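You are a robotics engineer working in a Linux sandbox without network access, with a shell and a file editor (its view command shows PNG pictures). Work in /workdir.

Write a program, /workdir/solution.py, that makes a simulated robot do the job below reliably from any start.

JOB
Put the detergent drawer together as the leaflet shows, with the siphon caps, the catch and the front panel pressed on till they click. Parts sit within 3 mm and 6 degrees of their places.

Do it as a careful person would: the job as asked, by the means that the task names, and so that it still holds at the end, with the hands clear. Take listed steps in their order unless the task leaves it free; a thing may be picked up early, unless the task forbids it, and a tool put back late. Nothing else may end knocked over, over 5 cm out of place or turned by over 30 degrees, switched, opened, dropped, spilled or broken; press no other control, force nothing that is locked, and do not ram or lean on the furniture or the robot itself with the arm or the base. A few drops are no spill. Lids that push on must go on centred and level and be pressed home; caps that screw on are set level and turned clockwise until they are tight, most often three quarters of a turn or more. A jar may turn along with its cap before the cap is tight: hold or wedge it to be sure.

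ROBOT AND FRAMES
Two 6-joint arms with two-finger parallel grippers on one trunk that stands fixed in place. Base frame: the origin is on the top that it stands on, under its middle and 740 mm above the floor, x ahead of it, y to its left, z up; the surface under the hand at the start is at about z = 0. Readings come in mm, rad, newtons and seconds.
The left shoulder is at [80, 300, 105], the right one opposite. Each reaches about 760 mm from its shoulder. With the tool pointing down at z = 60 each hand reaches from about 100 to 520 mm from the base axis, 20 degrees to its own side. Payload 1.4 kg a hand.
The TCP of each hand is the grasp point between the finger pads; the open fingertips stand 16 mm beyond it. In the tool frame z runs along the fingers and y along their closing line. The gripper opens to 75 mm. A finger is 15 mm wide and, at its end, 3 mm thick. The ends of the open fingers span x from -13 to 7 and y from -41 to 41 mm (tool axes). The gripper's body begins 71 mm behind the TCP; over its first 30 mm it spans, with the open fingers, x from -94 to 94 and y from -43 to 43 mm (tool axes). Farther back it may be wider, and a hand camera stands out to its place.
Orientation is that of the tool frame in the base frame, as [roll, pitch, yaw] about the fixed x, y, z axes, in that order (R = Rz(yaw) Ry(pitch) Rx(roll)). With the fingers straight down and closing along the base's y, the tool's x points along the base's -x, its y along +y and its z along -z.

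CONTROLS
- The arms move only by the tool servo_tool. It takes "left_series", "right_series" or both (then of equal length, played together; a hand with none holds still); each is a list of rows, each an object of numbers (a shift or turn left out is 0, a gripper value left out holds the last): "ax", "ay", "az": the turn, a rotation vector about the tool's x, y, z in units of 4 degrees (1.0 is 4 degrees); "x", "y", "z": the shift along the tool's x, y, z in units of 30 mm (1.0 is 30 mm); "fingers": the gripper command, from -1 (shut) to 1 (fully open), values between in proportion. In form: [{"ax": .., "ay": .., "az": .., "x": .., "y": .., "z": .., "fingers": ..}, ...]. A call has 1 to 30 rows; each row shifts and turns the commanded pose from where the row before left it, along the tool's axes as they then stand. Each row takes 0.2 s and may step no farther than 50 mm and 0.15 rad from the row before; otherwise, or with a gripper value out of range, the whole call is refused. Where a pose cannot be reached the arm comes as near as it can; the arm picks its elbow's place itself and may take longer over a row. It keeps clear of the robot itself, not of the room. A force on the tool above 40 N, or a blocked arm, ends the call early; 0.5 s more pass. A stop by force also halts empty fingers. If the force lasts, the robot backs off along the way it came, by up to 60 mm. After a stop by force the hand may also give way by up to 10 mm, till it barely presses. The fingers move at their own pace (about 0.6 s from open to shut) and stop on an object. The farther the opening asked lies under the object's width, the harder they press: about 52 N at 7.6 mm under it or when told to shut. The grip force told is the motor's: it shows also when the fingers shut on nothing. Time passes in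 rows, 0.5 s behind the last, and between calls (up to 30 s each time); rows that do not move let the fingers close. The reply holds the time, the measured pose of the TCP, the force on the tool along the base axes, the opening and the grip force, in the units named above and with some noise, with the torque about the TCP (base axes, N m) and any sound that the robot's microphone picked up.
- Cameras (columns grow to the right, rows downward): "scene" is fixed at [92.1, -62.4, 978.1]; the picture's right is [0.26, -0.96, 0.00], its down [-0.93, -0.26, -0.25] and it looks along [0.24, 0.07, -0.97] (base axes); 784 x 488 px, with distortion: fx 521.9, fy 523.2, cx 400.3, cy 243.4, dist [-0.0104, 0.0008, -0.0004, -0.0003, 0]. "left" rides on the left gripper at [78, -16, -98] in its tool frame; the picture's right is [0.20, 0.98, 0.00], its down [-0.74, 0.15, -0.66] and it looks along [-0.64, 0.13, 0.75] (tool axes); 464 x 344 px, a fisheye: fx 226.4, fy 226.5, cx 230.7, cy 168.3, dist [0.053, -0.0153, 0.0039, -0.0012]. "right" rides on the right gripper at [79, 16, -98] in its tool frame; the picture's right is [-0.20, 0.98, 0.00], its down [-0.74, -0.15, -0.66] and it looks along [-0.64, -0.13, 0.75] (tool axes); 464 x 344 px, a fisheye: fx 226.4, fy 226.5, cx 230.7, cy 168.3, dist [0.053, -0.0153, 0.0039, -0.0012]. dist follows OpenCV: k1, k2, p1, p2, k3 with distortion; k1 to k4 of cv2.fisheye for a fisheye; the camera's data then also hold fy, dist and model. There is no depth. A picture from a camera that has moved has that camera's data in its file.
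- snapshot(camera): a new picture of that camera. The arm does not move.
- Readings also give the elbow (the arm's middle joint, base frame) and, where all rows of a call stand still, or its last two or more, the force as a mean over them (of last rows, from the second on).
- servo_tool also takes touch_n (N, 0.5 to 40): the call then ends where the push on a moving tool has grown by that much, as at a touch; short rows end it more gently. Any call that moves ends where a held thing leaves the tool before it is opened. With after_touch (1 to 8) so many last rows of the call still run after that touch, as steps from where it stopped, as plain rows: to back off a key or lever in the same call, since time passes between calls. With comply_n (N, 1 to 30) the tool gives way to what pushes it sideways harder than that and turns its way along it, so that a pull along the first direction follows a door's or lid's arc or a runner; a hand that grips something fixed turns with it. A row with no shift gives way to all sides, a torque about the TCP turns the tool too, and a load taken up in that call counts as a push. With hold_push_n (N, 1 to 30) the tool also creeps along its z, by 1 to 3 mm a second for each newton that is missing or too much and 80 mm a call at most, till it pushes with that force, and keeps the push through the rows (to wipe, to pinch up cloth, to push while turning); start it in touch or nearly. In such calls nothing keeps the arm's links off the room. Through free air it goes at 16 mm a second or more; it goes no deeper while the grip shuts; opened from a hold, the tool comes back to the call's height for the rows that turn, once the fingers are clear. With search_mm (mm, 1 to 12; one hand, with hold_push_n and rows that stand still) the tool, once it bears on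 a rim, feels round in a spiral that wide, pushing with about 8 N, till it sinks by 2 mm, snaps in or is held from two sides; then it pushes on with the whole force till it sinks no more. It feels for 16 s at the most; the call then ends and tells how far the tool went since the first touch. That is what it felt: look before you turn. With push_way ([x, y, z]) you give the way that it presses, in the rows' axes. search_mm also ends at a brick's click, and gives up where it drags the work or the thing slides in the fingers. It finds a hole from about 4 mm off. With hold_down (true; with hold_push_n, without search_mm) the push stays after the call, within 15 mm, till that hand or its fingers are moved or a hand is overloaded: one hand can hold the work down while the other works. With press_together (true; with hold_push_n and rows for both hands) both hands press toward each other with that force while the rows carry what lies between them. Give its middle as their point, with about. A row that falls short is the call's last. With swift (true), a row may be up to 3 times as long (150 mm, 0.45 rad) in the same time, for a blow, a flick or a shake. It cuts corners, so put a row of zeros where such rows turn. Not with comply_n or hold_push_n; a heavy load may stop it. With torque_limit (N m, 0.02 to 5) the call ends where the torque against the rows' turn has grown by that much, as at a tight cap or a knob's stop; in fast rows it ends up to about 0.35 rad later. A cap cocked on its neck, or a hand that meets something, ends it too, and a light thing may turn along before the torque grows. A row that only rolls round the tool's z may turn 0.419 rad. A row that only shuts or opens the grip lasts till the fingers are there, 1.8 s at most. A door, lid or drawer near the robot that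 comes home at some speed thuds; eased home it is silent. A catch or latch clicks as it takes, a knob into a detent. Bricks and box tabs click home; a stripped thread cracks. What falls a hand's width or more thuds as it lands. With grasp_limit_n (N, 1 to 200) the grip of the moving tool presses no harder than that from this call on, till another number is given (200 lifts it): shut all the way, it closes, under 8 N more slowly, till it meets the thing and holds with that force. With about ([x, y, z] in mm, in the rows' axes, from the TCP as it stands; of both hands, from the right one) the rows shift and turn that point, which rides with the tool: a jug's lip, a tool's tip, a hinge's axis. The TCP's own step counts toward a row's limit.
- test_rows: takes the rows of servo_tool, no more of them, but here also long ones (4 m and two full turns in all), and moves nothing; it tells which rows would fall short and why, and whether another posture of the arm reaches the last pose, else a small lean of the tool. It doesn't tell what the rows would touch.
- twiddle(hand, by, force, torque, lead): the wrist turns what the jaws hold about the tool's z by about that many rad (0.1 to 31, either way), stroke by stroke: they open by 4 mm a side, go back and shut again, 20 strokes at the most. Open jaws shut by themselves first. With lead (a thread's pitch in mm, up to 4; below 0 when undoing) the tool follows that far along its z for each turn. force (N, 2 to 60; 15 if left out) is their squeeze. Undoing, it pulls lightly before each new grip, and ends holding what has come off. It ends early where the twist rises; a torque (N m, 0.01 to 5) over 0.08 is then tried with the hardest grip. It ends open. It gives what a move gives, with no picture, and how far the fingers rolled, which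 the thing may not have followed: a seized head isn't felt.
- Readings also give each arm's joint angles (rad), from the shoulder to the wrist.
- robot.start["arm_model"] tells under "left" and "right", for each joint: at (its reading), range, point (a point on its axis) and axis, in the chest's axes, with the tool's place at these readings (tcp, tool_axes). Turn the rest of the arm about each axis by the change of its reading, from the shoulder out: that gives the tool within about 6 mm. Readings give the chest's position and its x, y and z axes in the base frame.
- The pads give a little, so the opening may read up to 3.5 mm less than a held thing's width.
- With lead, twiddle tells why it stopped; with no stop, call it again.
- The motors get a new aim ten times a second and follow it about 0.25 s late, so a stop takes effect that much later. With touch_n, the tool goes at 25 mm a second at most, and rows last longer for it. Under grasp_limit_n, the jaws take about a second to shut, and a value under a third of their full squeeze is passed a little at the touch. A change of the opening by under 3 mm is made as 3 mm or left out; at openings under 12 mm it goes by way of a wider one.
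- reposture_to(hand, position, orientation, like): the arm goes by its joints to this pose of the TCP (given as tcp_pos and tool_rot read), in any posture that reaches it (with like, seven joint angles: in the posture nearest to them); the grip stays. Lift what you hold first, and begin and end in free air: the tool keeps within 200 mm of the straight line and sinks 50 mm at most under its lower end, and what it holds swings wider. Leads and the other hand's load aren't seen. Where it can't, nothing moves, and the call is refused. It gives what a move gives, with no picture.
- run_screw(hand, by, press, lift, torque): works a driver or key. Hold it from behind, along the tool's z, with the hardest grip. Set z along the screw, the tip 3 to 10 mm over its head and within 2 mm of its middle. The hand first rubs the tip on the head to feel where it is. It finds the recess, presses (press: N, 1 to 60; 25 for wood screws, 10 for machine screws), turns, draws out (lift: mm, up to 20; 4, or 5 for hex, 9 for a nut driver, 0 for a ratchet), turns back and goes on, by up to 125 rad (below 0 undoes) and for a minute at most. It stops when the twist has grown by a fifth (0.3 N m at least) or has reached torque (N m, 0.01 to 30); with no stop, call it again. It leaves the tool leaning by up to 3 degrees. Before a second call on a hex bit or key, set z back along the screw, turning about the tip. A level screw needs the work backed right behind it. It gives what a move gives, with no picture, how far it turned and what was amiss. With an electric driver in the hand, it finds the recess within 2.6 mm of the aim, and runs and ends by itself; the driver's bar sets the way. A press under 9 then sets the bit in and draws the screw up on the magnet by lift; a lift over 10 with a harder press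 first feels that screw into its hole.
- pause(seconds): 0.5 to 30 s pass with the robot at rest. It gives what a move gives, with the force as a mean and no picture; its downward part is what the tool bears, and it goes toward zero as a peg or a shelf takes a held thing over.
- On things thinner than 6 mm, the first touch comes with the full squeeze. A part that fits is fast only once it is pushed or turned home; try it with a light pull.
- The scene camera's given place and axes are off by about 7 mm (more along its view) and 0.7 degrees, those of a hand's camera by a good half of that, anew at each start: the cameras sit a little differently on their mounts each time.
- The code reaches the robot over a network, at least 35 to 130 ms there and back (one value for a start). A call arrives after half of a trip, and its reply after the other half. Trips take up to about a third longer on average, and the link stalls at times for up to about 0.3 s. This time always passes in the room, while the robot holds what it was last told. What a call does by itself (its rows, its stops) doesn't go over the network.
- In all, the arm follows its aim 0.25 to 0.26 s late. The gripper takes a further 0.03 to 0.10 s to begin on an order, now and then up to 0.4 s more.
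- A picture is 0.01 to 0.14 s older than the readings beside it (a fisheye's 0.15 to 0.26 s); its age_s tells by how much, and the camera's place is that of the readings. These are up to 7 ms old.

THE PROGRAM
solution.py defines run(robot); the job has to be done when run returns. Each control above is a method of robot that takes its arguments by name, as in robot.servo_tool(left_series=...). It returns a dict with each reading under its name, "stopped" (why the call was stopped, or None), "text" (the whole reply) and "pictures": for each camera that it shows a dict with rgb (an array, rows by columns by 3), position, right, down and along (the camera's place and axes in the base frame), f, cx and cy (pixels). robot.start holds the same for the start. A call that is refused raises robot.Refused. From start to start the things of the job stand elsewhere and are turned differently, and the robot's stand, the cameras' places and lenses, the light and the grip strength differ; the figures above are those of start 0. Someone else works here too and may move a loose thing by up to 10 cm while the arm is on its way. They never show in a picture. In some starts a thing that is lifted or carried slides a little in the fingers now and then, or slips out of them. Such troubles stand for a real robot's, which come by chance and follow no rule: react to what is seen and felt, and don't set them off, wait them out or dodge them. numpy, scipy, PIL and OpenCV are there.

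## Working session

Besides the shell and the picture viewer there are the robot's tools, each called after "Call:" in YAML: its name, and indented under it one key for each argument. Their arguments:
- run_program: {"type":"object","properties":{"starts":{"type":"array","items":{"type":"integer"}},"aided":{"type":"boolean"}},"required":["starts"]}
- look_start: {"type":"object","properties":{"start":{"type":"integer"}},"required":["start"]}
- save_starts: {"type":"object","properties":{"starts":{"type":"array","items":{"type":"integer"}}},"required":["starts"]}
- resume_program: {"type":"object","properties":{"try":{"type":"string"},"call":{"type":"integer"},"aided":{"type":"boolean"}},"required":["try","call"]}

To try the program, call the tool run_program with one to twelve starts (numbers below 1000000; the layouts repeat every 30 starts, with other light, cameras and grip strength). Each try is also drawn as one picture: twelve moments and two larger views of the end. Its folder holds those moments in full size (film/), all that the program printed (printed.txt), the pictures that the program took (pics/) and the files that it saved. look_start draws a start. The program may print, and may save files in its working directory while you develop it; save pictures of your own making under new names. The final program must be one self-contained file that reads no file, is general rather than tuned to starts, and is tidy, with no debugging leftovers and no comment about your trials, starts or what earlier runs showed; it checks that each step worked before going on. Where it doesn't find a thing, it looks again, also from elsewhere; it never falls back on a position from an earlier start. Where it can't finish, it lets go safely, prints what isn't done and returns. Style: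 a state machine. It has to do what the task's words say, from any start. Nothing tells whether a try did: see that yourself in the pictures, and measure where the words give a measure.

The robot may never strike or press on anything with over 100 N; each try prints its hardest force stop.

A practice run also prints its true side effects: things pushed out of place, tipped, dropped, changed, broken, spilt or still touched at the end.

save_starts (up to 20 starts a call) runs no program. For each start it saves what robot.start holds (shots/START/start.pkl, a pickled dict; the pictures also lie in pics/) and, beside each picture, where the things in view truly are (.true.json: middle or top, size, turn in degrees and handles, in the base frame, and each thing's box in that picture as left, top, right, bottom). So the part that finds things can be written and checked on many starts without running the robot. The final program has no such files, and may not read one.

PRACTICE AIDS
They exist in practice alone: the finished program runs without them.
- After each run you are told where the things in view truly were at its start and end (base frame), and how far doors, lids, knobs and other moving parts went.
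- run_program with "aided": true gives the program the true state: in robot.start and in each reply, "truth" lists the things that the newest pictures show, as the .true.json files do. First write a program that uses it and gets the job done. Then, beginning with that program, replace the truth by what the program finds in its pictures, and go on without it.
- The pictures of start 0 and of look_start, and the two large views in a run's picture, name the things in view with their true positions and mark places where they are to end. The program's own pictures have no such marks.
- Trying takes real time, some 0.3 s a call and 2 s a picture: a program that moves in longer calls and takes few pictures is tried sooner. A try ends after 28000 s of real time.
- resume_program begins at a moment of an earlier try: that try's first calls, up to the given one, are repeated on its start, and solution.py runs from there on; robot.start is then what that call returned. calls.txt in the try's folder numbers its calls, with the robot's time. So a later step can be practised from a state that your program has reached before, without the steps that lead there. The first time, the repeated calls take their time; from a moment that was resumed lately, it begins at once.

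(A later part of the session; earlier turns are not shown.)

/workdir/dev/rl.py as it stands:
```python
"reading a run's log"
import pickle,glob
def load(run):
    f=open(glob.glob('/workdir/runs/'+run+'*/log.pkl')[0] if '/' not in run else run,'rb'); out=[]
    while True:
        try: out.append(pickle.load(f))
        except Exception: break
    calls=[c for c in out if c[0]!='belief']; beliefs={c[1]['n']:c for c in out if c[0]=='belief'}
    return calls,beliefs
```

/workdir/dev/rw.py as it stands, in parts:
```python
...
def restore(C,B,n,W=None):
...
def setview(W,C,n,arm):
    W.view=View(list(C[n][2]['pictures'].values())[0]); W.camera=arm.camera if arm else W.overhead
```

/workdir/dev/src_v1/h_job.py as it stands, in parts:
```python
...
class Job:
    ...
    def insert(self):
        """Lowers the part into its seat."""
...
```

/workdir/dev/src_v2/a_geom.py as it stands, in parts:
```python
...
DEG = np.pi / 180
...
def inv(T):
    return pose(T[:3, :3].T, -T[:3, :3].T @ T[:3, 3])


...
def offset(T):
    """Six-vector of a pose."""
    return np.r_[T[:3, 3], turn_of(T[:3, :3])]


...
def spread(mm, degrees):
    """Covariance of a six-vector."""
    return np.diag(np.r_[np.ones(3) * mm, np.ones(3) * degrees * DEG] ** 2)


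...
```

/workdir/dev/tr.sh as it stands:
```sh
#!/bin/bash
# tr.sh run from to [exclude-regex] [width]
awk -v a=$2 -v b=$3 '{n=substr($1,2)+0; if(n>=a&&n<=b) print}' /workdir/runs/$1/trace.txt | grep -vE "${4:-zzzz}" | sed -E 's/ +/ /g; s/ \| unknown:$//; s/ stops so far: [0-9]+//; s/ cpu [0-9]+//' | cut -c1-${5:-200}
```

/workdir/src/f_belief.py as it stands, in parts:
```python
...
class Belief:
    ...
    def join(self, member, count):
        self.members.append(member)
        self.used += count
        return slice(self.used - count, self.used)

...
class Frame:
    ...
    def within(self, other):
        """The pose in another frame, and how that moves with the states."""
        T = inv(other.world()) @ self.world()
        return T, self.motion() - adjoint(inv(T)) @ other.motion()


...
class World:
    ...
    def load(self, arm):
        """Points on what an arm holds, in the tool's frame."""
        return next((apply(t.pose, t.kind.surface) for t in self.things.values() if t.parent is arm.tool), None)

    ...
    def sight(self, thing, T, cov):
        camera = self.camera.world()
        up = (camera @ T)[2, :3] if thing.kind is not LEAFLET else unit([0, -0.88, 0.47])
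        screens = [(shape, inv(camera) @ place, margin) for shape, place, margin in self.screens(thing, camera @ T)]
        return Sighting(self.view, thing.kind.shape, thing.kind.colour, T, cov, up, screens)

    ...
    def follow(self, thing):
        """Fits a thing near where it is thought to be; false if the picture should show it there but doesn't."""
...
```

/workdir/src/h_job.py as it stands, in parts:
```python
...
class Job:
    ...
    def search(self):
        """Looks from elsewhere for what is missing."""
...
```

```bash
cd /workdir; cat dev/t.sh; dev/t.sh 018_start134 125 170 zzz 220
```

```text
#!/bin/bash
# t.sh run from to [exclude]: short trace
dev/tr.sh $1 $2 $3 "${4:-look|truth}" 400 | sed -E 's/ sd \[[^]]*\]//; s/ lead \[[^]]*\]//; s/ inhand $//; s/^\[([0-9]+) [0-9]+s\]/\1/; s/servo //; s/ rows / /; s/; the commanded.*//; s/, the hardest at.*//; s/, / /g; s/\[ /[/g' | cut -c1-${5:-170}
125 look left drawer:0.91/47%/x1 catch:0.61/37%/x2
125 vs truth drawer(2 -2 -0 t0/0 y-79/-79) catch(5 -4 -6 t3/1 y-79/-80)
125 off 5.07 [2.02 -4.52 8.44] [-2.54 -0.56 -0.36] inhand [-3.63 0.85 3.75 -1.06 -2.28 -0.47]
126 r 8 [495.3 -6.1 89.9] F [9.8 2.6 1.6] w 29.1 51.0 
127 look right drawer:0.85/75%/x0 catch:0.60/44%/x2
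127 vs truth drawer(2 -2 -0 t0/0 y-79/-79) catch(5 -3 -7 t0/2 y-79/-79)
128 look left drawer:0.92/48%/x2 catch:MISS(0.32)
128 vs truth drawer(2 -2 -0 t0/0 y-79/-79) catch(5 -3 -7 t0/2 y-79/-79)
128 off 1.01 [0.94 -0.35 16.66] [-0.3 -0.17 0.03] inhand [-3.93 1.06 4.02 -1.07 -2.23 -0.55]
129 r 8 [493.3 -5.5 87.5] F [10.2 1.7 0.5] w 29.1 51.1 
130 look right drawer:0.86/75%/x0 catch:0.61/44%/x1
130 vs truth drawer(2 -2 -0 t0/0 y-79/-79) catch(5 -3 -7 t0/3 y-79/-79)
131 look left drawer:0.90/48%/x2 catch:0.58/44%/x1
131 vs truth drawer(2 -1 -0 t0/0 y-79/-79) catch(5 -3 -7 t0/3 y-79/-79)
131 off 1.35 [-1.16 0.59 14.52] [-0.27 -0.01 0.15] inhand [-3.71 1.06 3.85 -1.26 -2.45 -0.77]
132 r 8 [494.5 -6.2 88.2] F [11.1 3.0 0.7] w 29.1 51.6 
133 look right drawer:0.86/74%/x0 catch:0.60/44%/x0
133 vs truth drawer(2 -2 -0 t0/0 y-79/-79) catch(5 -3 -7 t0/3 y-79/-79)
134 look left drawer:0.91/48%/x2 catch:MISS(0.33)
134 vs truth drawer(2 -2 -0 t0/0 y-79/-79) catch(5 -3 -7 t0/3 y-79/-79)
134 off 0.27 [-0.11 0.23 14.84] [0.17 -0.09 -0.03] inhand [-3.69 1.09 3.84 -1.32 -2.5 -0.78]
135 r 6 [495.6 -5.1 79.6] F [9.9 2.2 1.2] w 29.1 51.5 
135 glide short by [-0.9 -1.4 -2.4] vs seat [-1.28 1.3 6.35 0.38 0.18 0.06]
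135 sink to 4.0 got 6.4
135 lower catch
136 r 5 [496.3 -4.3 78.4] F [9.6 1.9 2.7] w 29.1 50.9 
136 glide short by [-0.7 -0.9 -8.3] vs seat [-2.09 2.39 5.25 0.83 0.24 -0.03]
136 sink to -3.0 got 5.3
136 press catch
137 r 3 [496.3 -5.3 75.3] F [4.2 -0.1 8.5] w 29.1 51.3 
138 r 3 [495.8 -6.0 73.9] F [5.9 0.6 13.0] w 29.1 51.2 
139 r 3 [495.5 -6.6 72.6] F [5.7 -0.2 17.2] w 29.1 51.2 
140 r 3 [494.0 -7.1 69.5] F [4.5 0.0 20.9] w 29.1 51.8 
141 r 3 [494.2 -8.1 68.2] F [-1.1 -1.4 22.1] w 29.1 51.9 
142 r 7 [496.1 -4.2 78.1] F [1.1 -0.8 -0.8] w 29.1 50.8 
142 release catch
143 r 3 [496.5 -4.7 78.1] F [-2.4 -0.2 -1.7] w 29.1 51.0 
144 look right drawer:0.85/76%/x0
144 vs truth drawer(2 -1 -0 t0/0 y-79/-79)
145 r 2 [496.4 -4.5 78.1] F [-1.6 -0.7 -1.2] w 50.2 0.0 
146 r 8 [498.7 -4.8 118.9] F [-11.9 -3.1 -3.7] w 50.2 0.0 
147 look right drawer:0.84/82%/x1 catch:MISS(0.43)
147 vs truth drawer(2 -2 -0 t0/0 y-79/-79) catch(2 0 -2 t0/57 y-79/-79)
147 check catch
148 look left drawer:0.89/51%/x1 catch:MISS(0.39)
148 vs truth drawer(3 -1 -0 t0/0 y-79/-79) catch(2 0 -2 t0/57 y-79/-79)
149 r 17 [469.6 -40.3 142.9] F [7.1 1.9 2.2] w 0.0 36.3 
150 look right drawer:0.87/35%/x2 catch:MISS(0.25)
150 vs truth drawer(3 -1 -0 t0/0 y-79/-79) catch(2 0 -2 t0/57 y-79/-79)
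151 l 16 [511.5 85.2 179.1] F [-9.0 4.2 -5.4] w 0.0 40.3 
152 look left drawer:0.90/84%/x3 catch:MISS(0.47)
152 vs truth drawer(2 -1 -0 t0/0 y-79/-79) catch(2 0 -2 t0/57 y-79/-79)
152 checked catch taps 0 [0. 0. 2.82 0. 0. 0. ] lose
152 lose catch
153 r 5 [471.3 -39.4 150.7] F [-0.7 -0.8 -3.9] w 0.0 35.3 
153 search catch
154 l 21 [272.3 444.9 389.5] F [2.1 -0.4 4.9] w 0.0 40.4 
155 r 20 [272.5 -443.9 395.1] F [0.9 0.2 -2.3] w 0.0 35.3 
156 look scene softener:0.89/99%/x0 bleach:0.85/100%/x1 stand:0.88/74%/x0 gate:0.74/77%/x0 first:0.69/100%/x1 second:0.67/100%/x1 leaflet:0.97/99%/x9 drawer:MISS(0.25) | unknown: catch
156 vs truth drawer(2 -1 -0 t0/0 y-79/-79) softener(3 -4 0 t0/0 y9/9) bleach(1 1 -0 t0/0 y63/63) gate(6 -3 -0 t3/3 y-89/-90) first(5 -3 -1 t0/0 y0/-105) second(6 -1 -0 t86/86 y3/3)
157 r 28 [467.6 39.2 195.6] F [-7.7 -7.6 -5.1] w 0.0 36.1 
158 look right drawer:0.87/91%/x1 bleach:0.80/100%/x7 leaflet:0.95/34%/x35 catch:0.92/100%/x0 panel:MISS(0.48)
158 vs truth drawer(2 -1 -0 t0/0 y-79/-79) panel(3 -3 -0 t0/0 y-79/-79) bleach(1 1 -0 t0/0 y63/63) catch(1 -2 18 t91/57 y-41/-79)
158 plan catch
158 find_ribs catch
159 r 8 [469.5 -0.6 118.1] F [0.6 0.2 2.7] w 0.0 36.2 
160 look right drawer:0.93/74%/x5 catch:0.57/100%/x12
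160 vs truth drawer(2 -2 -0 t0/0 y-79/-79) catch(1 -4 15 t93/57 y-62/-79)
160 ribbing 0.52
160 ribbing 0.10
160 ribbing 0.45
160 ribbing 0.36
161 r 8 [466.9 7.2 122.9] F [5.3 6.9 3.3] w 0.0 36.1 
162 look right drawer:0.88/65%/x7 catch:0.64/83%/x21
162 vs truth drawer(2 -2 -0 t0/0 y-79/-79) catch(1 -4 13 t92/57 y-25/-79)
162 ribbing 0.17
162 ribbing 0.28
162 ribbing 0.88
162 ribbing 0.53
163 r 9 [496.4 13.1 140.7] F [7.6 7.6 5.1] w 0.0 35.4 
164 look right drawer:0.91/81%/x1 catch:0.56/100%/x16
164 vs truth drawer(2 -2 -0 t0/0 y-79/-79) catch(1 -4 12 t91/57 y-47/-79)
164 ribbing 0.26
164 ribbing 0.09
164 ribbing 0.52
164 ribbing 0.47
165 r 11 [468.4 32.6 104.1] F [-5.7 -9.4 -2.2] w 0.0 35.9 
166 look right drawer:0.90/53%/x6 catch:0.71/79%/x103
166 vs truth drawer(2 -2 -0 t0/0 y-79/-79) catch(-1 3 11 t92/57 y-42/-79)
166 ribbing 0.27
166 ribbing 0.24
166 ribbing 0.39
166 ribbing 1.39
166 plan catch
166 inspect catch
167 r 9 [450.7 36.1 161.5] F [4.4 8.1 3.4] w 0.0 35.5 
168 look right drawer:0.86/86%/x2 bleach:0.81/100%/x3 leaflet:0.94/32%/x22 panel:MISS(0.47)
168 vs truth drawer(2 -2 -0 t0/0 y-79/-79) panel(2 -3 -0 t0/0 y-78/-79) bleach(1 1 -0 t0/0 y63/63)
168 plan catch
168 inspect catch
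169 r 7 [453.9 21.2 108.2] F [-5.3 -7.3 -3.3] w 0.0 35.2 
170 look right drawer:0.87/78%/x2 bleach:0.80/100%/x1 leaflet:0.93/30%/x9
170 vs truth drawer(2 -2 -0 t0/0 y-79/-79) bleach(1 1 -0 t0/0 y63/63)
170 plan catch
170 inspect catch
```

```bash
cd /workdir; dev/t.sh 018_start134 100 126 zzz 220; sed -n 1,60p dev/crop.py; sed -n 1,60p dev/ov.py
```

```text
100 r 3 [336.2 -251.5 27.7] F [-2.1 0.9 -0.2] w 29.1 51.6 
101 r 2 [336.1 -251.1 27.9] F [-1.8 -0.7 -0.6] w 50.2 0.1 
102 r 12 [338.4 -252.2 116.0] F [0.8 0.2 -3.7] w 50.2 0.0 
103 look right catch:0.88/65%/x1
103 vs truth catch(4 -3 -0 t0/0 y-105/-106)
103 plan catch
103 find_ribs catch
104 r 20 [278.8 -224.0 144.3] F [1.6 0.4 2.8] w 0.0 38.3 
105 look right catch:0.80/100%/x0
105 vs truth catch(4 -3 -0 t0/0 y-105/-106)
105 ribbing 3.06
105 ribbing 0.67
105 ribbing 0.00
105 ribbing 0.00
105 plan catch
105 plan catch right w 30 pad [-4. 0. 24.] +30 +30 [339. -239. 14.] final
105 reach catch
106 r 18 [341.4 -238.9 101.5] F [-4.1 2.2 -1.3] w 74.2 0.2 
107 look right panel:0.65/38%/x1 softener:0.94/89%/x2 first:0.73/30%/x1 catch:0.89/65%/x2
107 vs truth panel(3 -3 -0 t0/0 y-78/-79) softener(3 -4 0 t0/0 y9/9) catch(5 -3 -0 t0/0 y-105/-106) first(5 -3 -1 t0/0 y0/-105)
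107 straddle catch
108 r 6 [339.6 -239.9 56.1] F [-1.1 1.1 3.4] w 50.2 0.1 
109 r 8 [337.9 -239.1 47.6] F [-2.0 0.4 1.8] w 50.2 0.1 
110 look right catch:0.85/65%/x4
110 vs truth catch(5 -3 -0 t0/0 y-105/-106)
110 off 1.91 [-1.69 -0.51 18.45] [0.15 1. -0.15]
111 r 8 [340.6 -238.2 49.1] F [0.8 -1.3 1.8] w 50.2 0.1 
112 look right catch:0.83/65%/x4
112 vs truth catch(5 -3 -0 t0/0 y-105/-106)
112 off 1.38 [1.09 0.77 20.45] [0.08 -0.15 0.11]
113 r 6 [339.8 -238.2 29.4] F [-0.2 -0.9 2.5] w 50.2 0.0 
113 glide short by [-0.4 -0.7 -0.1]
113 sink to 0.3 got 0.4
114 look right catch:0.69/65%/x3
114 vs truth catch(5 -3 -0 t0/0 y-105/-106)
114 off 1.23 [-0.57 1.05 -0.05] [0.2 0.18 -0.07]
114 grip catch
115 r 2 [340.0 -238.2 29.3] F [0.7 -2.2 3.3] w 29.1 51.6 
116 r 13 [342.4 -237.7 129.1] F [-0.1 -1.2 -3.8] w 29.1 51.2 
116 carry catch
117 look right catch:0.82/36%/x4
117 vs truth catch(4 -2 -1 t1/1 y-106/-106)
118 r 13 [496.0 -3.1 129.4] F [-10.5 -3.4 -3.3] w 29.1 51.7 
119 look right drawer:0.91/73%/x1 panel:0.55/64%/x4 catch:0.55/37%/x2
119 vs truth drawer(2 -2 -0 t0/0 y-79/-79) panel(2 -3 -0 t0/0 y-78/-79) catch(3 -2 -2 t2/2 y-78/-79)
119 watch catch
120 r 4 [497.1 -9.2 98.4] F [7.6 3.3 2.0] w 29.1 51.2 
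121 l 18 [396.8 52.9 175.9] F [1.2 0.3 2.9] w 0.0 40.2 
122 look left drawer:0.91/52%/x8 catch:0.87/61%/x1
122 vs truth drawer(2 -2 -0 t0/0 y-79/-79) catch(3 -2 -0 t1/1 y-79/-79)
122 enter catch
123 r 8 [496.3 -9.1 81.1] F [12.8 2.7 0.3] w 29.1 51.5 
124 look right drawer:0.86/76%/x6 catch:0.57/52%/x44
124 vs truth drawer(2 -2 -0 t0/0 y-79/-79) catch(4 -4 -6 t3/1 y-80/-80)
125 look left drawer:0.91/47%/x1 catch:0.61/37%/x2
125 vs truth drawer(2 -2 -0 t0/0 y-79/-79) catch(5 -4 -6 t3/1 y-79/-80)
125 off 5.07 [2.02 -4.52 8.44] [-2.54 -0.56 -0.36] inhand [-3.63 0.85 3.75 -1.06 -2.28 -0.47]
126 r 8 [495.3 -6.1 89.9] F [9.8 2.6 1.6] w 29.1 51.0 
"crop.py run zoom n:x0,y0,x1,y1 ...: enlarged raw crops, in the coordinates of the overlays"
import sys,cv2,numpy as np
sys.path.insert(0,'/workdir/dev')
from rl import load
C,B=load(sys.argv[1]); z=float(sys.argv[2]); ims=[]
for a in sys.argv[3:]:
    n,_,b=a.partition(':'); p=list(C[int(n)][2]['pictures'].values())[0]; im=p['rgb'][:,:,::-1]
    if p['model']=='fisheye': im=im[::-1,::-1]
    if b: x0,y0,x1,y1=[int(v)//2 for v in b.split(',')]; im=im[y0:y1,x0:x1]
    im=cv2.resize(im,None,fx=z,fy=z,interpolation=cv2.INTER_CUBIC); cv2.putText(im,n,(5,22),0,.8,(0,255,255),2); ims.append(im)
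rows=[[]]
for im in ims:
    if sum(i.shape[1] for i in rows[-1])+im.shape[1]>1900 and rows[-1]: rows.append([])
    rows[-1].append(im)
R=[np.hstack([np.pad(i,((0,max(j.shape[0] for j in r)-i.shape[0]),(0,0),(0,0))) for i in r]) for r in rows]
cv2.imwrite('/workdir/view/a.png',np.vstack([np.pad(r,((0,0),(0,max(j.shape[1] for j in R)-r.shape[1]),(0,0))) for r in R]))
"ov.py run n n n ...: overlays side by side"
import sys,glob,cv2,numpy as np
d=glob.glob('/workdir/runs/'+sys.argv[1])[0]; ims=[cv2.imread('%s/ov/%04d.jpg'%(d,int(n))) for n in sys.argv[2:]]
ims=[cv2.resize(i,(928,688)) if i.shape[1]!=928 else i for i in ims]
n=2 if len(ims)<5 else 3
while len(ims)%n: ims.append(ims[0]*0)
im=np.vstack([np.hstack(ims[i:i+n]) for i in range(0,len(ims),n)])
if n==3: im=cv2.resize(im,None,fx=2/3,fy=2/3,interpolation=cv2.INTER_AREA)
cv2.imwrite('/workdir/view/a.png',im)
```

```bash
cd /workdir; python3 dev/ov.py 018_start134 124 125 133 134 144 147 148 152 >/dev/null 2>&1; ls runs/018_start134/pics | sed -n 55,80p
```

```text
088_right.json
088_right.png
091_right.json
091_right.png
097_right.json
097_right.png
099_right.json
099_right.png
102_right.json
102_right.png
104_right.json
104_right.png
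106_right.json
106_right.png
110_right.json
110_right.png
112_right.json
112_right.png
116_right.json
116_right.png
118_right.json
118_right.png
122_right.json
122_right.png
127_right.json
127_right.png
```

View /workdir/view/a.png

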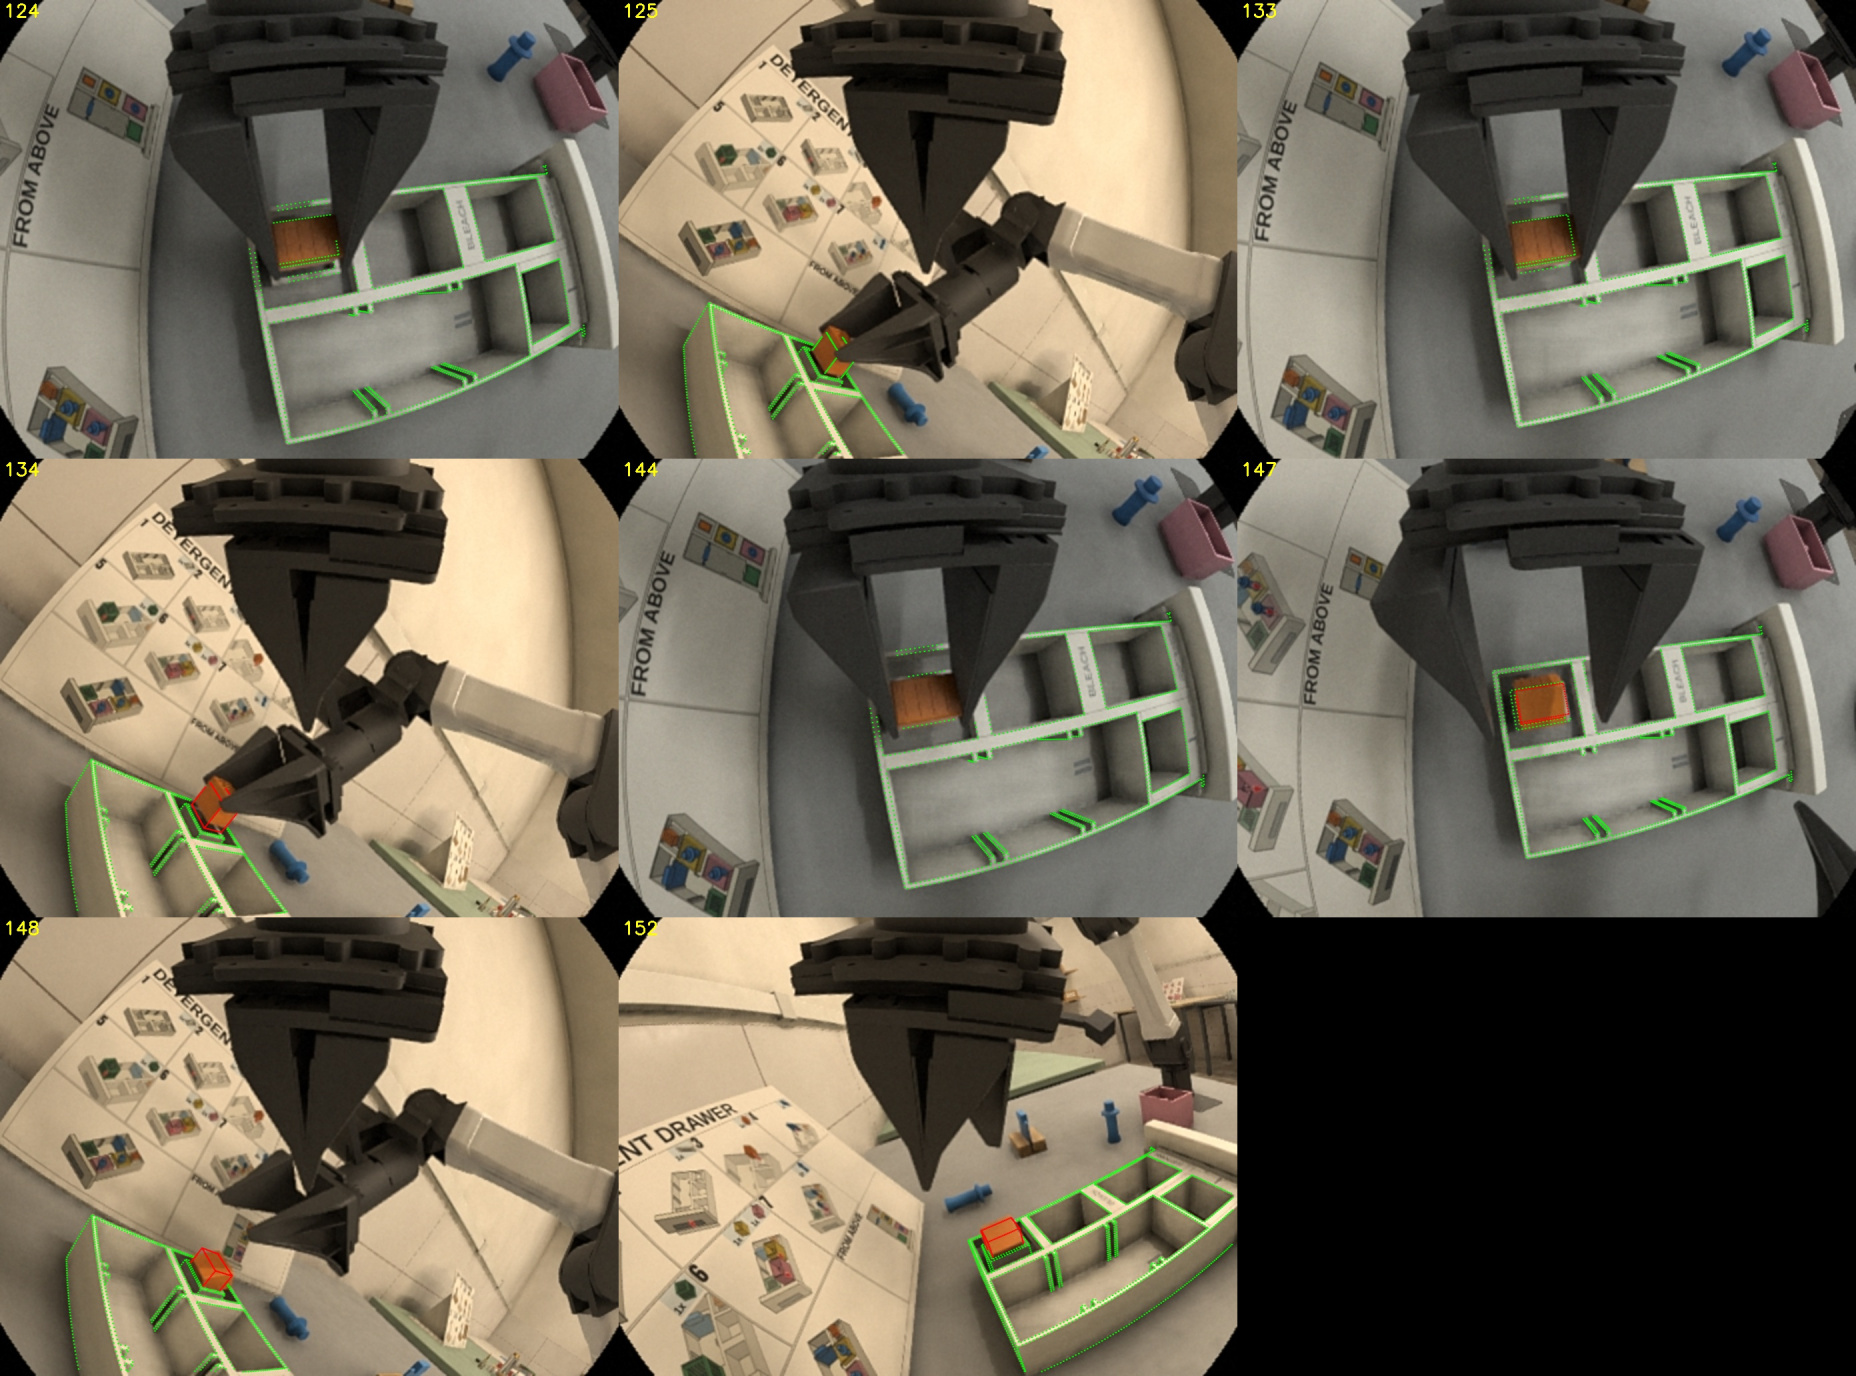

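```bash
cd /workdir; cat dev/rw.py; cat dev/trace.py | head -150
```

```text
"a World restored from a run's belief dump before picture n"
from lib import *
from rl import load
def restore(C,B,n,W=None):
    class R:
        start=C[0][2]
        def snapshot(s,camera): return C[s.n][2]
    if W is None: W=World(R())
    W.robot.n=n; _,k,d=B[n]; c=d['cov']; W.belief.cov=c.copy() if len(c)==STATES else np.insert(np.insert(c,[48]*6,0,0),[48]*6,0,1); W.overhead.pose=d['overhead']; W.looks=d['looks']
    for a,(q,e,w,t,c) in zip(W.arms,d['arms']): a.q,a.errors,a.width,a.tool.pose,a.camera.pose=q,e.copy(),w,t,c
    par={**W.things,**{a.hand:a.tool for a in W.arms}}
    for name,(v,p) in d['things'].items(): vars(W.things[name]).update({k:x for k,x in v.items() if k!='rows'}); W.things[name].parent=par.get(p)
    if 'guise' in d: W.guise.pose,W.guise.parent=d['guise'][0],par.get(d['guise'][1])
    else:
        for t in W.things.values():
            if t.held(): W.guise.put(t,np.eye(4),misjudgement(t.kind.shape,t.within(t.parent.parent.camera)[0]))
    arm=next((a for a in W.arms if a.hand==k['arm']),None); only=k['only'] and [W.things[x] for x in k['only']]
    return W,arm,only
def setview(W,C,n,arm):
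    W.view=View(list(C[n][2]['pictures'].values())[0]); W.camera=arm.camera if arm else W.overhead


# ---- development only: tracing
import pickle as _pk, time as _tm, os as _os
_os.makedirs('ov', exist_ok=True)
_LOG = open('log.pkl', 'wb'); _FULL = open('trace.txt', 'w'); _N = [0, 0.0, _tm.process_time()]
np.set_printoptions(linewidth=200, suppress=True, precision=2)
def say(*a, loud=False):
    line = '[%d %.0fs] ' % (_N[0], _N[1]) + ' '.join(str(x) for x in a); _FULL.write(line + '\n'); _FULL.flush()
    if loud: print(line)
def six(v): return np.r_[v[:3], v[3:] / DEG].round(2)
class _Logged:
    def __init__(s, robot): s._r = robot; s.start, s.Refused = robot.start, robot.Refused; _pk.dump(('start', {}, robot.start), _LOG)
    def __getattr__(s, name):
        def call(**k):
            r = getattr(s._r, name)(**k); _N[0] += 1; _N[1] = r.get('time_s', _N[1]); _pk.dump((name, k, r), _LOG); _LOG.flush()
            if name == 'snapshot': _truth[:] = r.get('truth', [])
            else:
                extra = [l for l in r['text'].splitlines() if not l.startswith(('time_s', 'left', 'right', 'chest'))]
                h = k.get('hand') or ('left' if 'left_series' in k else 'right')
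                say('   ', name[:5], h[0], len(k.get(h + '_series', [])), 'rows', r[h + '_tcp_pos'], 'F', r[h + '_contact_force'], 'w', r[h + '_gripper_width'], r[h + '_finger_force'], r['stopped'] or '', *extra)
            return r
        return call
def _overlay(W, z=2):
    v = W.view; im = cv2.resize(v.rgb[:, :, ::-1], None, fx=z, fy=z, interpolation=cv2.INTER_CUBIC); back = inv(W.camera.world())
    for t in W.known():
        if W.seen(t) or t in _tried:
            try: o = Outline(v, t.kind.shape, t.kind.colour, back @ t.world(), t.world()[2, :3], [(a, back @ b, c) for a, b, c in W.screens(t, t.world())])
            except Exception: continue
            for u in o.uv: cv2.circle(im, tuple(int(a) for a in ((u + .5) * z - .5) * 16), 10, (0, 255, 0) if W.seen(t) else (0, 0, 255), -1, cv2.LINE_AA, 4)
    im = im[::-1, ::-1].copy() if v.fisheye else im
    cv2.putText(im, '%d' % _N[0], (5, 25), 0, 0.9, (0, 255, 255), 2); return im
_tried, _notes, _truth, _DONE = [], [], [], []
def _wrap(cls, name, after):
    inner = getattr(cls, name)
    def outer(self, *a, **k):
        r = inner(self, *a, **k); after(self, r, *a, **k); return r
    outer.__name__ = name; setattr(cls, name, outer)
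_NAMES = {'drawer':'detergent drawer','leaflet':'detergent drawer leaflet','panel':'drawer front panel','basket':'tablet basket','catch':'release catch','gate':'liquid gate','first cap':'siphon cap','second cap':'siphon cap'}
def _versus(t):
    c = [x for x in _truth if x['name'] == _NAMES.get(t.name, t.name)]
    if not c or t.kind is LEAFLET: return ''
    m = t.middle(); x = min(c, key=lambda x: np.linalg.norm(m - x['centre'])); T = t.world()
    return '%s(%.0f %.0f %.0f t%.0f/%.0f y%.0f/%.0f)' % (t.name.split()[0], *(m - x['centre']), np.arccos(np.clip(T[2, 2], -1, 1)) / DEG, x['tilt'], np.arctan2(T[1, 0], T[0, 0]) / DEG, x['yaw'])
def _dump(W):
    names = {id(t): n for n, t in W.things.items()}; names.update({id(a.tool): a.hand for a in W.arms})
    return dict(guise=(W.guise.pose, names.get(id(W.guise.parent))), cov=W.belief.cov.copy(), overhead=W.overhead.pose, arms=[(a.q, a.errors.copy(), a.width, a.tool.pose, a.camera.pose) for a in W.arms],
                things={n: ({k: v for k, v in vars(t).items() if k not in ('belief', 'parent', 'kind')}, names.get(id(t.parent))) for n, t in W.things.items()}, looks=W.looks)
_look0 = World.look
def _look1(W, arm=None, only=None):
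    _pk.dump(('belief', dict(arm=arm and arm.hand, only=only and [t.name for t in only], n=_N[0] + 1), _dump(W)), _LOG); return _look0(W, arm, only)
World.look = _look1
def _looked(W, r, arm=None, only=None):
    say('  look', arm.hand if arm else 'scene', ' '.join(_notes), ' '.join('%s:MISS(%.2f)' % (t.name, t.score) for t in set(_tried) if not W.seen(t)), '| unknown:', *[t.name for t in W.things.values() if not t.known])
    if _truth: say('    vs truth', *[_versus(t) for t in W.things.values() if W.seen(t) or t in _tried])
    if OVERLAYS and hasattr(W, "view") and W.looks: cv2.imwrite('ov/%04d.jpg' % _N[0], _overlay(W))
    del _tried[:], _notes[:]
OVERLAYS = globals().get('OVERLAYS', False)
_wrap(World, 'look', _looked)
_wrap(World, 'follow', lambda W, r, t: r or _tried.append(t))
_wrap(World, 'fuse', lambda W, r, s, f, c, sh, su: _notes.append('%s:%.2f/%.0f%%/x%.0f%s' % (getattr(f.parent if f is W.guise else f, 'name', 'fingers').split()[0], s.score, 100 * s.seen, W.surprise, '' if r else '!REJ')))
def _off(J, r, goal):
    T = J.arm.tool.world(); pt = apply(J.part.pose, [0, 0, 0]) if J.part.held() else PAD
    sl = J.part.within(J.host)[1] if J.part.held() else J.arm.tool.within(J.part)[1]
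    say('  off %.2f' % r, (apply(T, pt) - apply(goal, pt)).round(2), (turn_of(T[:3, :3] @ goal[:3, :3].T) / DEG).round(2), 'sd', six(np.sqrt(np.diag(sl @ J.world.belief.cov @ sl.T))), 'lead', (J.arm.lead * 1000).round(), 'inhand', six(offset(J.part.pose @ J.grasp)) if J.part.held() else '')
_wrap(Job, 'beside', _off)
def _seat(J): return ('vs seat', six(offset(inv(J.place()) @ J.part.world()))) if J.part.held() else ()
_wrap(Job, 'sink', lambda J, r, g, h, p: say('  sink to %.1f got %.1f' % (h, r)))
_wrap(Job, 'glide', lambda J, r, a, b, p: say('  glide short by', (apply(b, PAD) - apply(J.arm.tool.world(), PAD)).round(1), *_seat(J)))
_rib0 = ribbing
def ribbing(view, T):
    r = _rib0(view, T); say('  ribbing %.2f' % r); return r
_wrap(Job, 'travel', lambda J, r, arm, *a: r or say('  NO ROUTE', arm.hand, loud=True))
_KINDS = {n: v for n, v in list(globals().items()) if isinstance(v, Kind)}
class _Saver(_pk.Pickler):
    def persistent_id(s, o):
        if isinstance(o, _Logged): return 'robot'
        if isinstance(o, View): return 'none'
        if isinstance(o, Kind): return next(n for n, v in _KINDS.items() if v is o)
        if isinstance(o, Step): return 'step:' + o.part
        if isinstance(o, type) and globals().get(o.__name__) is o: return o.__name__
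class _Loader(_pk.Unpickler):
    def persistent_load(s, n): return s.robot if n == 'robot' else None if n == 'none' else next(x for x in _ALL if x.part == n[5:]) if n.startswith('step:') else globals()[n]
def load_job(path, robot):
    l = _Loader(open(path, 'rb')); l.robot = robot; return l.load()
_ALL = globals().get('_ALL', STEPS)
_os.makedirs('jobs', exist_ok=True)
def _state(name):
    inner = getattr(Job, name)
    def outer(J):
        _Saver(open('jobs/%d_%s.pkl' % (_N[0], name), 'wb')).dump(J)
        say(name, J.part.name if J.part else '', 'cpu %.0f' % (_tm.process_time() - _N[2]), loud=name in ('recover', 'inspect', 'give_up', 'finish', 'lose', 'put_away', 'lower_here', 'push', 'abandon') or name == 'search' and J.part)
        r = inner(J)
        if name == 'plan' and r.__name__ == 'reach':
            tl = lambda st: '%+d' % round(np.degrees(np.arccos(-(st.place @ st.grasp)[2, 2])) * np.sign((st.place @ st.grasp)[2, 0] + 1e-9))
            say('plan', J.part.name, J.arm.hand, 'w', J.take.width, 'pad', apply(J.take.grasp, PAD).round(), tl(J.take), tl(J.leave), J.part.middle().round(), 'final' if J.final else J.leave.place[:3, 3].round())
        if name == 'watch' and not J.helper: say('  nohelper')
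        if name == 'accept': _DONE.append('%s:%d/%d' % (J.part.name.split()[0], J.plans, J.taps))
        if name == 'check': say('checked', J.part.name, 'taps', J.taps, six(offset(inv(J.seat) @ J.part.pose)), 'sd', six(np.sqrt(np.diag(J.world.belief.cov)[J.part.rows])), 'click' * J.arm.clicked, r.__name__, loud=r.__name__ in ('plan', 'lose'))
        return r
    outer.__name__ = name; setattr(Job, name, outer)
for _n, _f in list(vars(Job).items()):
    if callable(_f) and _f.__code__.co_argcount == 1 and _n not in ('run', 'holds', 'place', 'tool_at_place', 'tool_at_part', 'can_leave', 'misfit', 'drop_into_seat') and _f.__name__ == _n and _f.__code__.co_name != 'outer' and _f.__code__.co_firstlineno >= Job.survey.__code__.co_firstlineno * (Job.survey.__code__.co_name != 'outer'): _state(_n)
_plain_run = run
_JOB = []
_wrap(Job, '__init__', lambda J, r, robot: _JOB.append(J))
def run(robot):
    try: _run(robot)
    finally: say('plans/taps', *_DONE, loud=True)
    _JOB[0].world.look()
def _run(robot):
    if 'RESUME' not in globals(): return _plain_run(_Logged(robot))
    folder, n, state = RESUME; _N[0] = n
    J = load_job('/workdir/runs/%s/jobs/%d_%s.pkl' % (folder, n, state), _Logged(robot))
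    _JOB.append(J); J.survey = globals().get('resumed', lambda J: lambda: getattr(J, state))(J); J.run()
```

```bash
cd /workdir; cat dev/tr.sh; for r in runs/017_* runs/018_*; do echo -n "$(basename $r): "; grep -hE "lower (panel|catch|gate|basket|bleach|softener|first|second)|sink to -3.0" $r/printed.txt $r/*.log 2>/dev/null | awk '/lower/{p=$0; sub(/.*lower /,"",p); p=substr(p,1,3)} /sink to -3/{printf "%s %s | ", p, $NF}'; echo; done
```

```text
#!/bin/bash
# tr.sh run from to [exclude-regex] [width]
awk -v a=$2 -v b=$3 '{n=substr($1,2)+0; if(n>=a&&n<=b) print}' /workdir/runs/$1/trace.txt | grep -vE "${4:-zzzz}" | sed -E 's/ +/ /g; s/ \| unknown:$//; s/ stops so far: [0-9]+//; s/ cpu [0-9]+//' | cut -c1-${5:-200}
017_start120: 
017_start121: 
017_start122: 
017_start123: 
017_start124: 
017_start125: 
017_start126: 
017_start127: 
017_start128: 
017_start129: 
017_start130: 
017_start131: 
018_start132: 
018_start133: 
018_start134: 
018_start135: 
018_start136: 
018_start137: 
018_start138: 
018_start139: 
018_start140: 
018_start141: 
018_start142: 
018_start143: 
```

```bash
cd /workdir; cat > dev/depths.py <<'E'
"depths.py glob: per part: enter depth, lower depth, click force step"
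import sys,glob,re,collections
S=collections.defaultdict(list)
for d in sorted(sum([glob.glob('/workdir/runs/'+a) for a in sys.argv[1:]],[])):
    part=state=None; last=None
    for l in open(d+'/trace.txt'):
        m=re.match(r'\[(\d+) \d+s\] (\w+) (.*?) ?cpu',l)
        if m: state,part=m.group(2),m.group(3).split(' ')[0]
        m=re.search(r'sink to (\S+) got (\S+)',l)
        if m and state=='enter': last=float(m.group(2))-float(m.group(1))
        if m and state=='lower': S[part].append((float(m.group(2)),last,d[-3:]))
for p,v in S.items():
    print(p,' '.join('%.1f(%s)%s'%(a,'%.1f'%b if b is not None and p!='panel' else '',':'+c if a>2.5 else '') for a,b,c in sorted(v,key=lambda x:x[0])))
E
python3 dev/depths.py '017_*' '018_*'
cat > /tmp/r1.py <<'E'
import sys; sys.path.insert(0,'/workdir/dev')
from rw import *
C,B=load('018_start134')
for n in (117,119,122,124,125,128,134):
    W,arm,only=restore(C,B,n); setview(W,C,n,arm); W.looks+=1
    W.follow(W.drawer)
    t=W.things['catch']; own=t.parent is W.camera.parent
    frame=W.guise if own else t
    T,sl=frame.within(W.camera); cov=sl@W.belief.cov@sl.T
    for nm,c in (('narrow',cov*1.5+spread(.2,.2)),('wide',cov+spread(3,5))):
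        s=W.sight(t,T,c); o=offset(inv(T)@s.pose)
        print(n,own,nm,'%.2f seen %.2f len %.0f'%(s.score,s.seen,s.length),o[:3].round(1),(o[3:]/DEG).round(1),'sd',np.sqrt(np.diag(cov))[:3].round(1))
E
python3 /tmp/r1.py
```

```text
panel -1.3() -1.3() -0.5() 0.1() 0.1() 0.3() 1.0() 1.0() 1.0() 1.0() 1.1() 1.5() 1.6() 1.9() 2.1() 2.2() 2.6():138 2.7():121 3.0():125 3.0():127 4.1():133 5.2():142 6.4():143
catch -0.3(0.7) -0.1(-0.8) 0.0(2.6) 0.1(-1.2) 0.7(-1.9) 0.7(1.2) 0.8(-0.3) 0.9(2.5) 0.9(5.1) 1.0(3.3) 1.0(-0.5) 1.2(-1.0) 1.3(0.3) 1.4(-0.7) 1.4(-0.3) 1.6(-0.3) 1.7(-1.0) 1.8(-0.6) 1.8(1.2) 1.8(0.9) 2.0(-1.5) 2.3(-0.1) 5.3(2.4):134 5.7(1.7):131 7.8(4.5):124 9.3(5.6):127 9.7(5.5):131 10.6(5.4):124
gate -2.0(2.9) -0.7(1.7) -0.6(-1.4) -0.5(0.8) -0.4(1.3) -0.4(0.5) -0.4(0.8) -0.2(-2.1) -0.1(0.7) 0.1(0.5) 0.1(0.5) 0.2(-2.9) 0.4(-1.2) 0.5(-3.8) 0.5(-0.6) 0.8(-0.2) 0.9(-1.0) 1.0(3.0) 1.1(3.1) 1.6(-8.0) 1.8(0.8) 5.6(-0.4):139 29.2(0.7):121 34.1(1.8):121
basket -0.3(-0.3) -0.2(1.1) -0.1(0.4) 0.1(0.9) 0.1(-0.1) 0.1(-1.0) 0.2(1.8) 0.3(-0.6) 0.4(-0.2) 0.5(5.4) 0.6(0.0) 0.6(0.0) 0.7(0.0) 0.7(-1.1) 0.7(-1.0) 0.8(0.2) 0.8(0.2) 1.1(-0.8) 1.2(-0.6) 1.2(0.4) 1.9(5.6) 34.2(2.9):127
bleach -0.8(-3.2) -0.5(2.4) -0.5(-0.2) -0.4(0.1) -0.3(-1.9) -0.1(1.8) -0.1(4.4) -0.1(0.8) -0.1(-1.4) -0.0(0.2) 0.2(4.0) 0.2(-0.1) 0.3(0.0) 0.3(1.0) 0.6(-0.2) 0.6(1.4) 0.7(-0.6) 0.7(-1.0) 1.0(1.4) 1.0(0.2) 1.2(0.4)
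softener -1.0(0.9) -0.5(1.8) -0.2(1.1) -0.1(-1.5) 0.2(1.3) 0.3(0.6) 0.4(0.2) 0.5(2.3) 0.5(0.3) 0.5(-0.2) 0.6(1.7) 0.6(0.1) 0.7(0.4) 0.7(-0.6) 0.8(-0.3) 0.9(0.6) 1.0(-0.4) 1.2(1.2) 1.3(1.5) 1.4(0.3) 1.4(0.2) 1.4(0.0) 1.7(0.2) 1.9(3.5) 5.9(2.0):126 6.1(-0.3):126 6.1(-1.9):126 6.5(-0.5):126
first -1.0(0.8) -0.7(3.2) -0.6(1.2) 0.2(-0.4) 0.2(0.9) 0.6(-0.1) 0.7(-0.2) 0.7(0.1) 0.8(0.2) 0.8(-0.1) 0.9(0.8) 1.1(-2.2) 1.5(-2.0) 1.5(1.6) 1.6(0.5) 1.9(-1.8) 2.1(-0.8) 2.3(1.2) 2.6(-0.3):127 8.6(-0.2):129
second -2.2(-0.3) -1.0(-1.8) -0.1(-0.1) 0.0(-1.4) 0.0(0.3) 0.5(-0.2) 0.5(0.4) 0.6(-8.7) 0.6(-1.4) 0.7(-2.5) 0.8(1.2) 0.9(-0.8) 1.0(-0.2) 1.0(0.4) 1.1(-4.5) 1.1(0.6) 1.2(0.9) 1.2(-0.2) 1.3(0.9) 1.3(0.2) 1.8(0.4) 3.1(0.5):127
117 True narrow 0.82 seen 0.36 len 128 [-0.4 -0.1 -2.3] [ 0.1  1.2 -0.3] sd [1.1 0.7 1.5]
117 True wide 0.87 seen 0.37 len 129 [-0.3 -0.  -4. ] [ 1.4  1.9 -0. ] sd [1.1 0.7 1.5]
119 True narrow 0.48 seen 0.36 len 128 [ 0.5 -0.  -0.9] [ 0.1 -0.8 -0.1] sd [0.7 0.7 1.2]
119 True wide 0.55 seen 0.37 len 130 [ 0.8  0.1 -2.1] [-0.8 -0.9 -0.8] sd [0.7 0.7 1.2]
122 False narrow 0.87 seen 0.61 len 89 [-0.6  0.4  0.8] [-0.  -0.4  0.1] sd [1.4 1.2 1.8]
122 False wide 0.87 seen 0.61 len 90 [-0.3  0.4  0.8] [-0.2 -1.5  0.3] sd [1.4 1.2 1.8]
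124 True narrow 0.45 seen 0.37 len 130 [ 0.1  0.  -0.5] [ 0.2  0.2 -0.1] sd [0.2 0.7 1. ]
124 True wide 0.57 seen 0.52 len 149 [ 1.9  2.3 -2.8] [-0.6 -2.8 -0.4] sd [0.2 0.7 1. ]
125 False narrow 0.61 seen 0.37 len 50 [-0.4  0.8  0.3] [0.9 0.  0.4] sd [0.5 0.9 2. ]
125 False wide 0.72 seen 0.59 len 86 [-1.   0.3  5.7] [0.6 1.  1. ] sd [0.5 0.9 2. ]
128 False narrow 0.32 seen 0.65 len 93 [-0.2  0.5  0.2] [0.7 0.  0.2] sd [0.5 0.7 1.2]
128 False wide 0.85 seen 0.59 len 86 [-0.1  0.6  5.6] [-0.  -0.1  0.8] sd [0.5 0.7 1.2]
134 False narrow 0.33 seen 0.65 len 93 [-0.1  0.2  0.3] [ 0.3 -0.   0.1] sd [0.4 0.6 1. ]
134 False wide 0.84 seen 0.58 len 84 [-0.3  0.1  5.5] [-0.6  1.5  0.7] sd [0.4 0.6 1. ]
```

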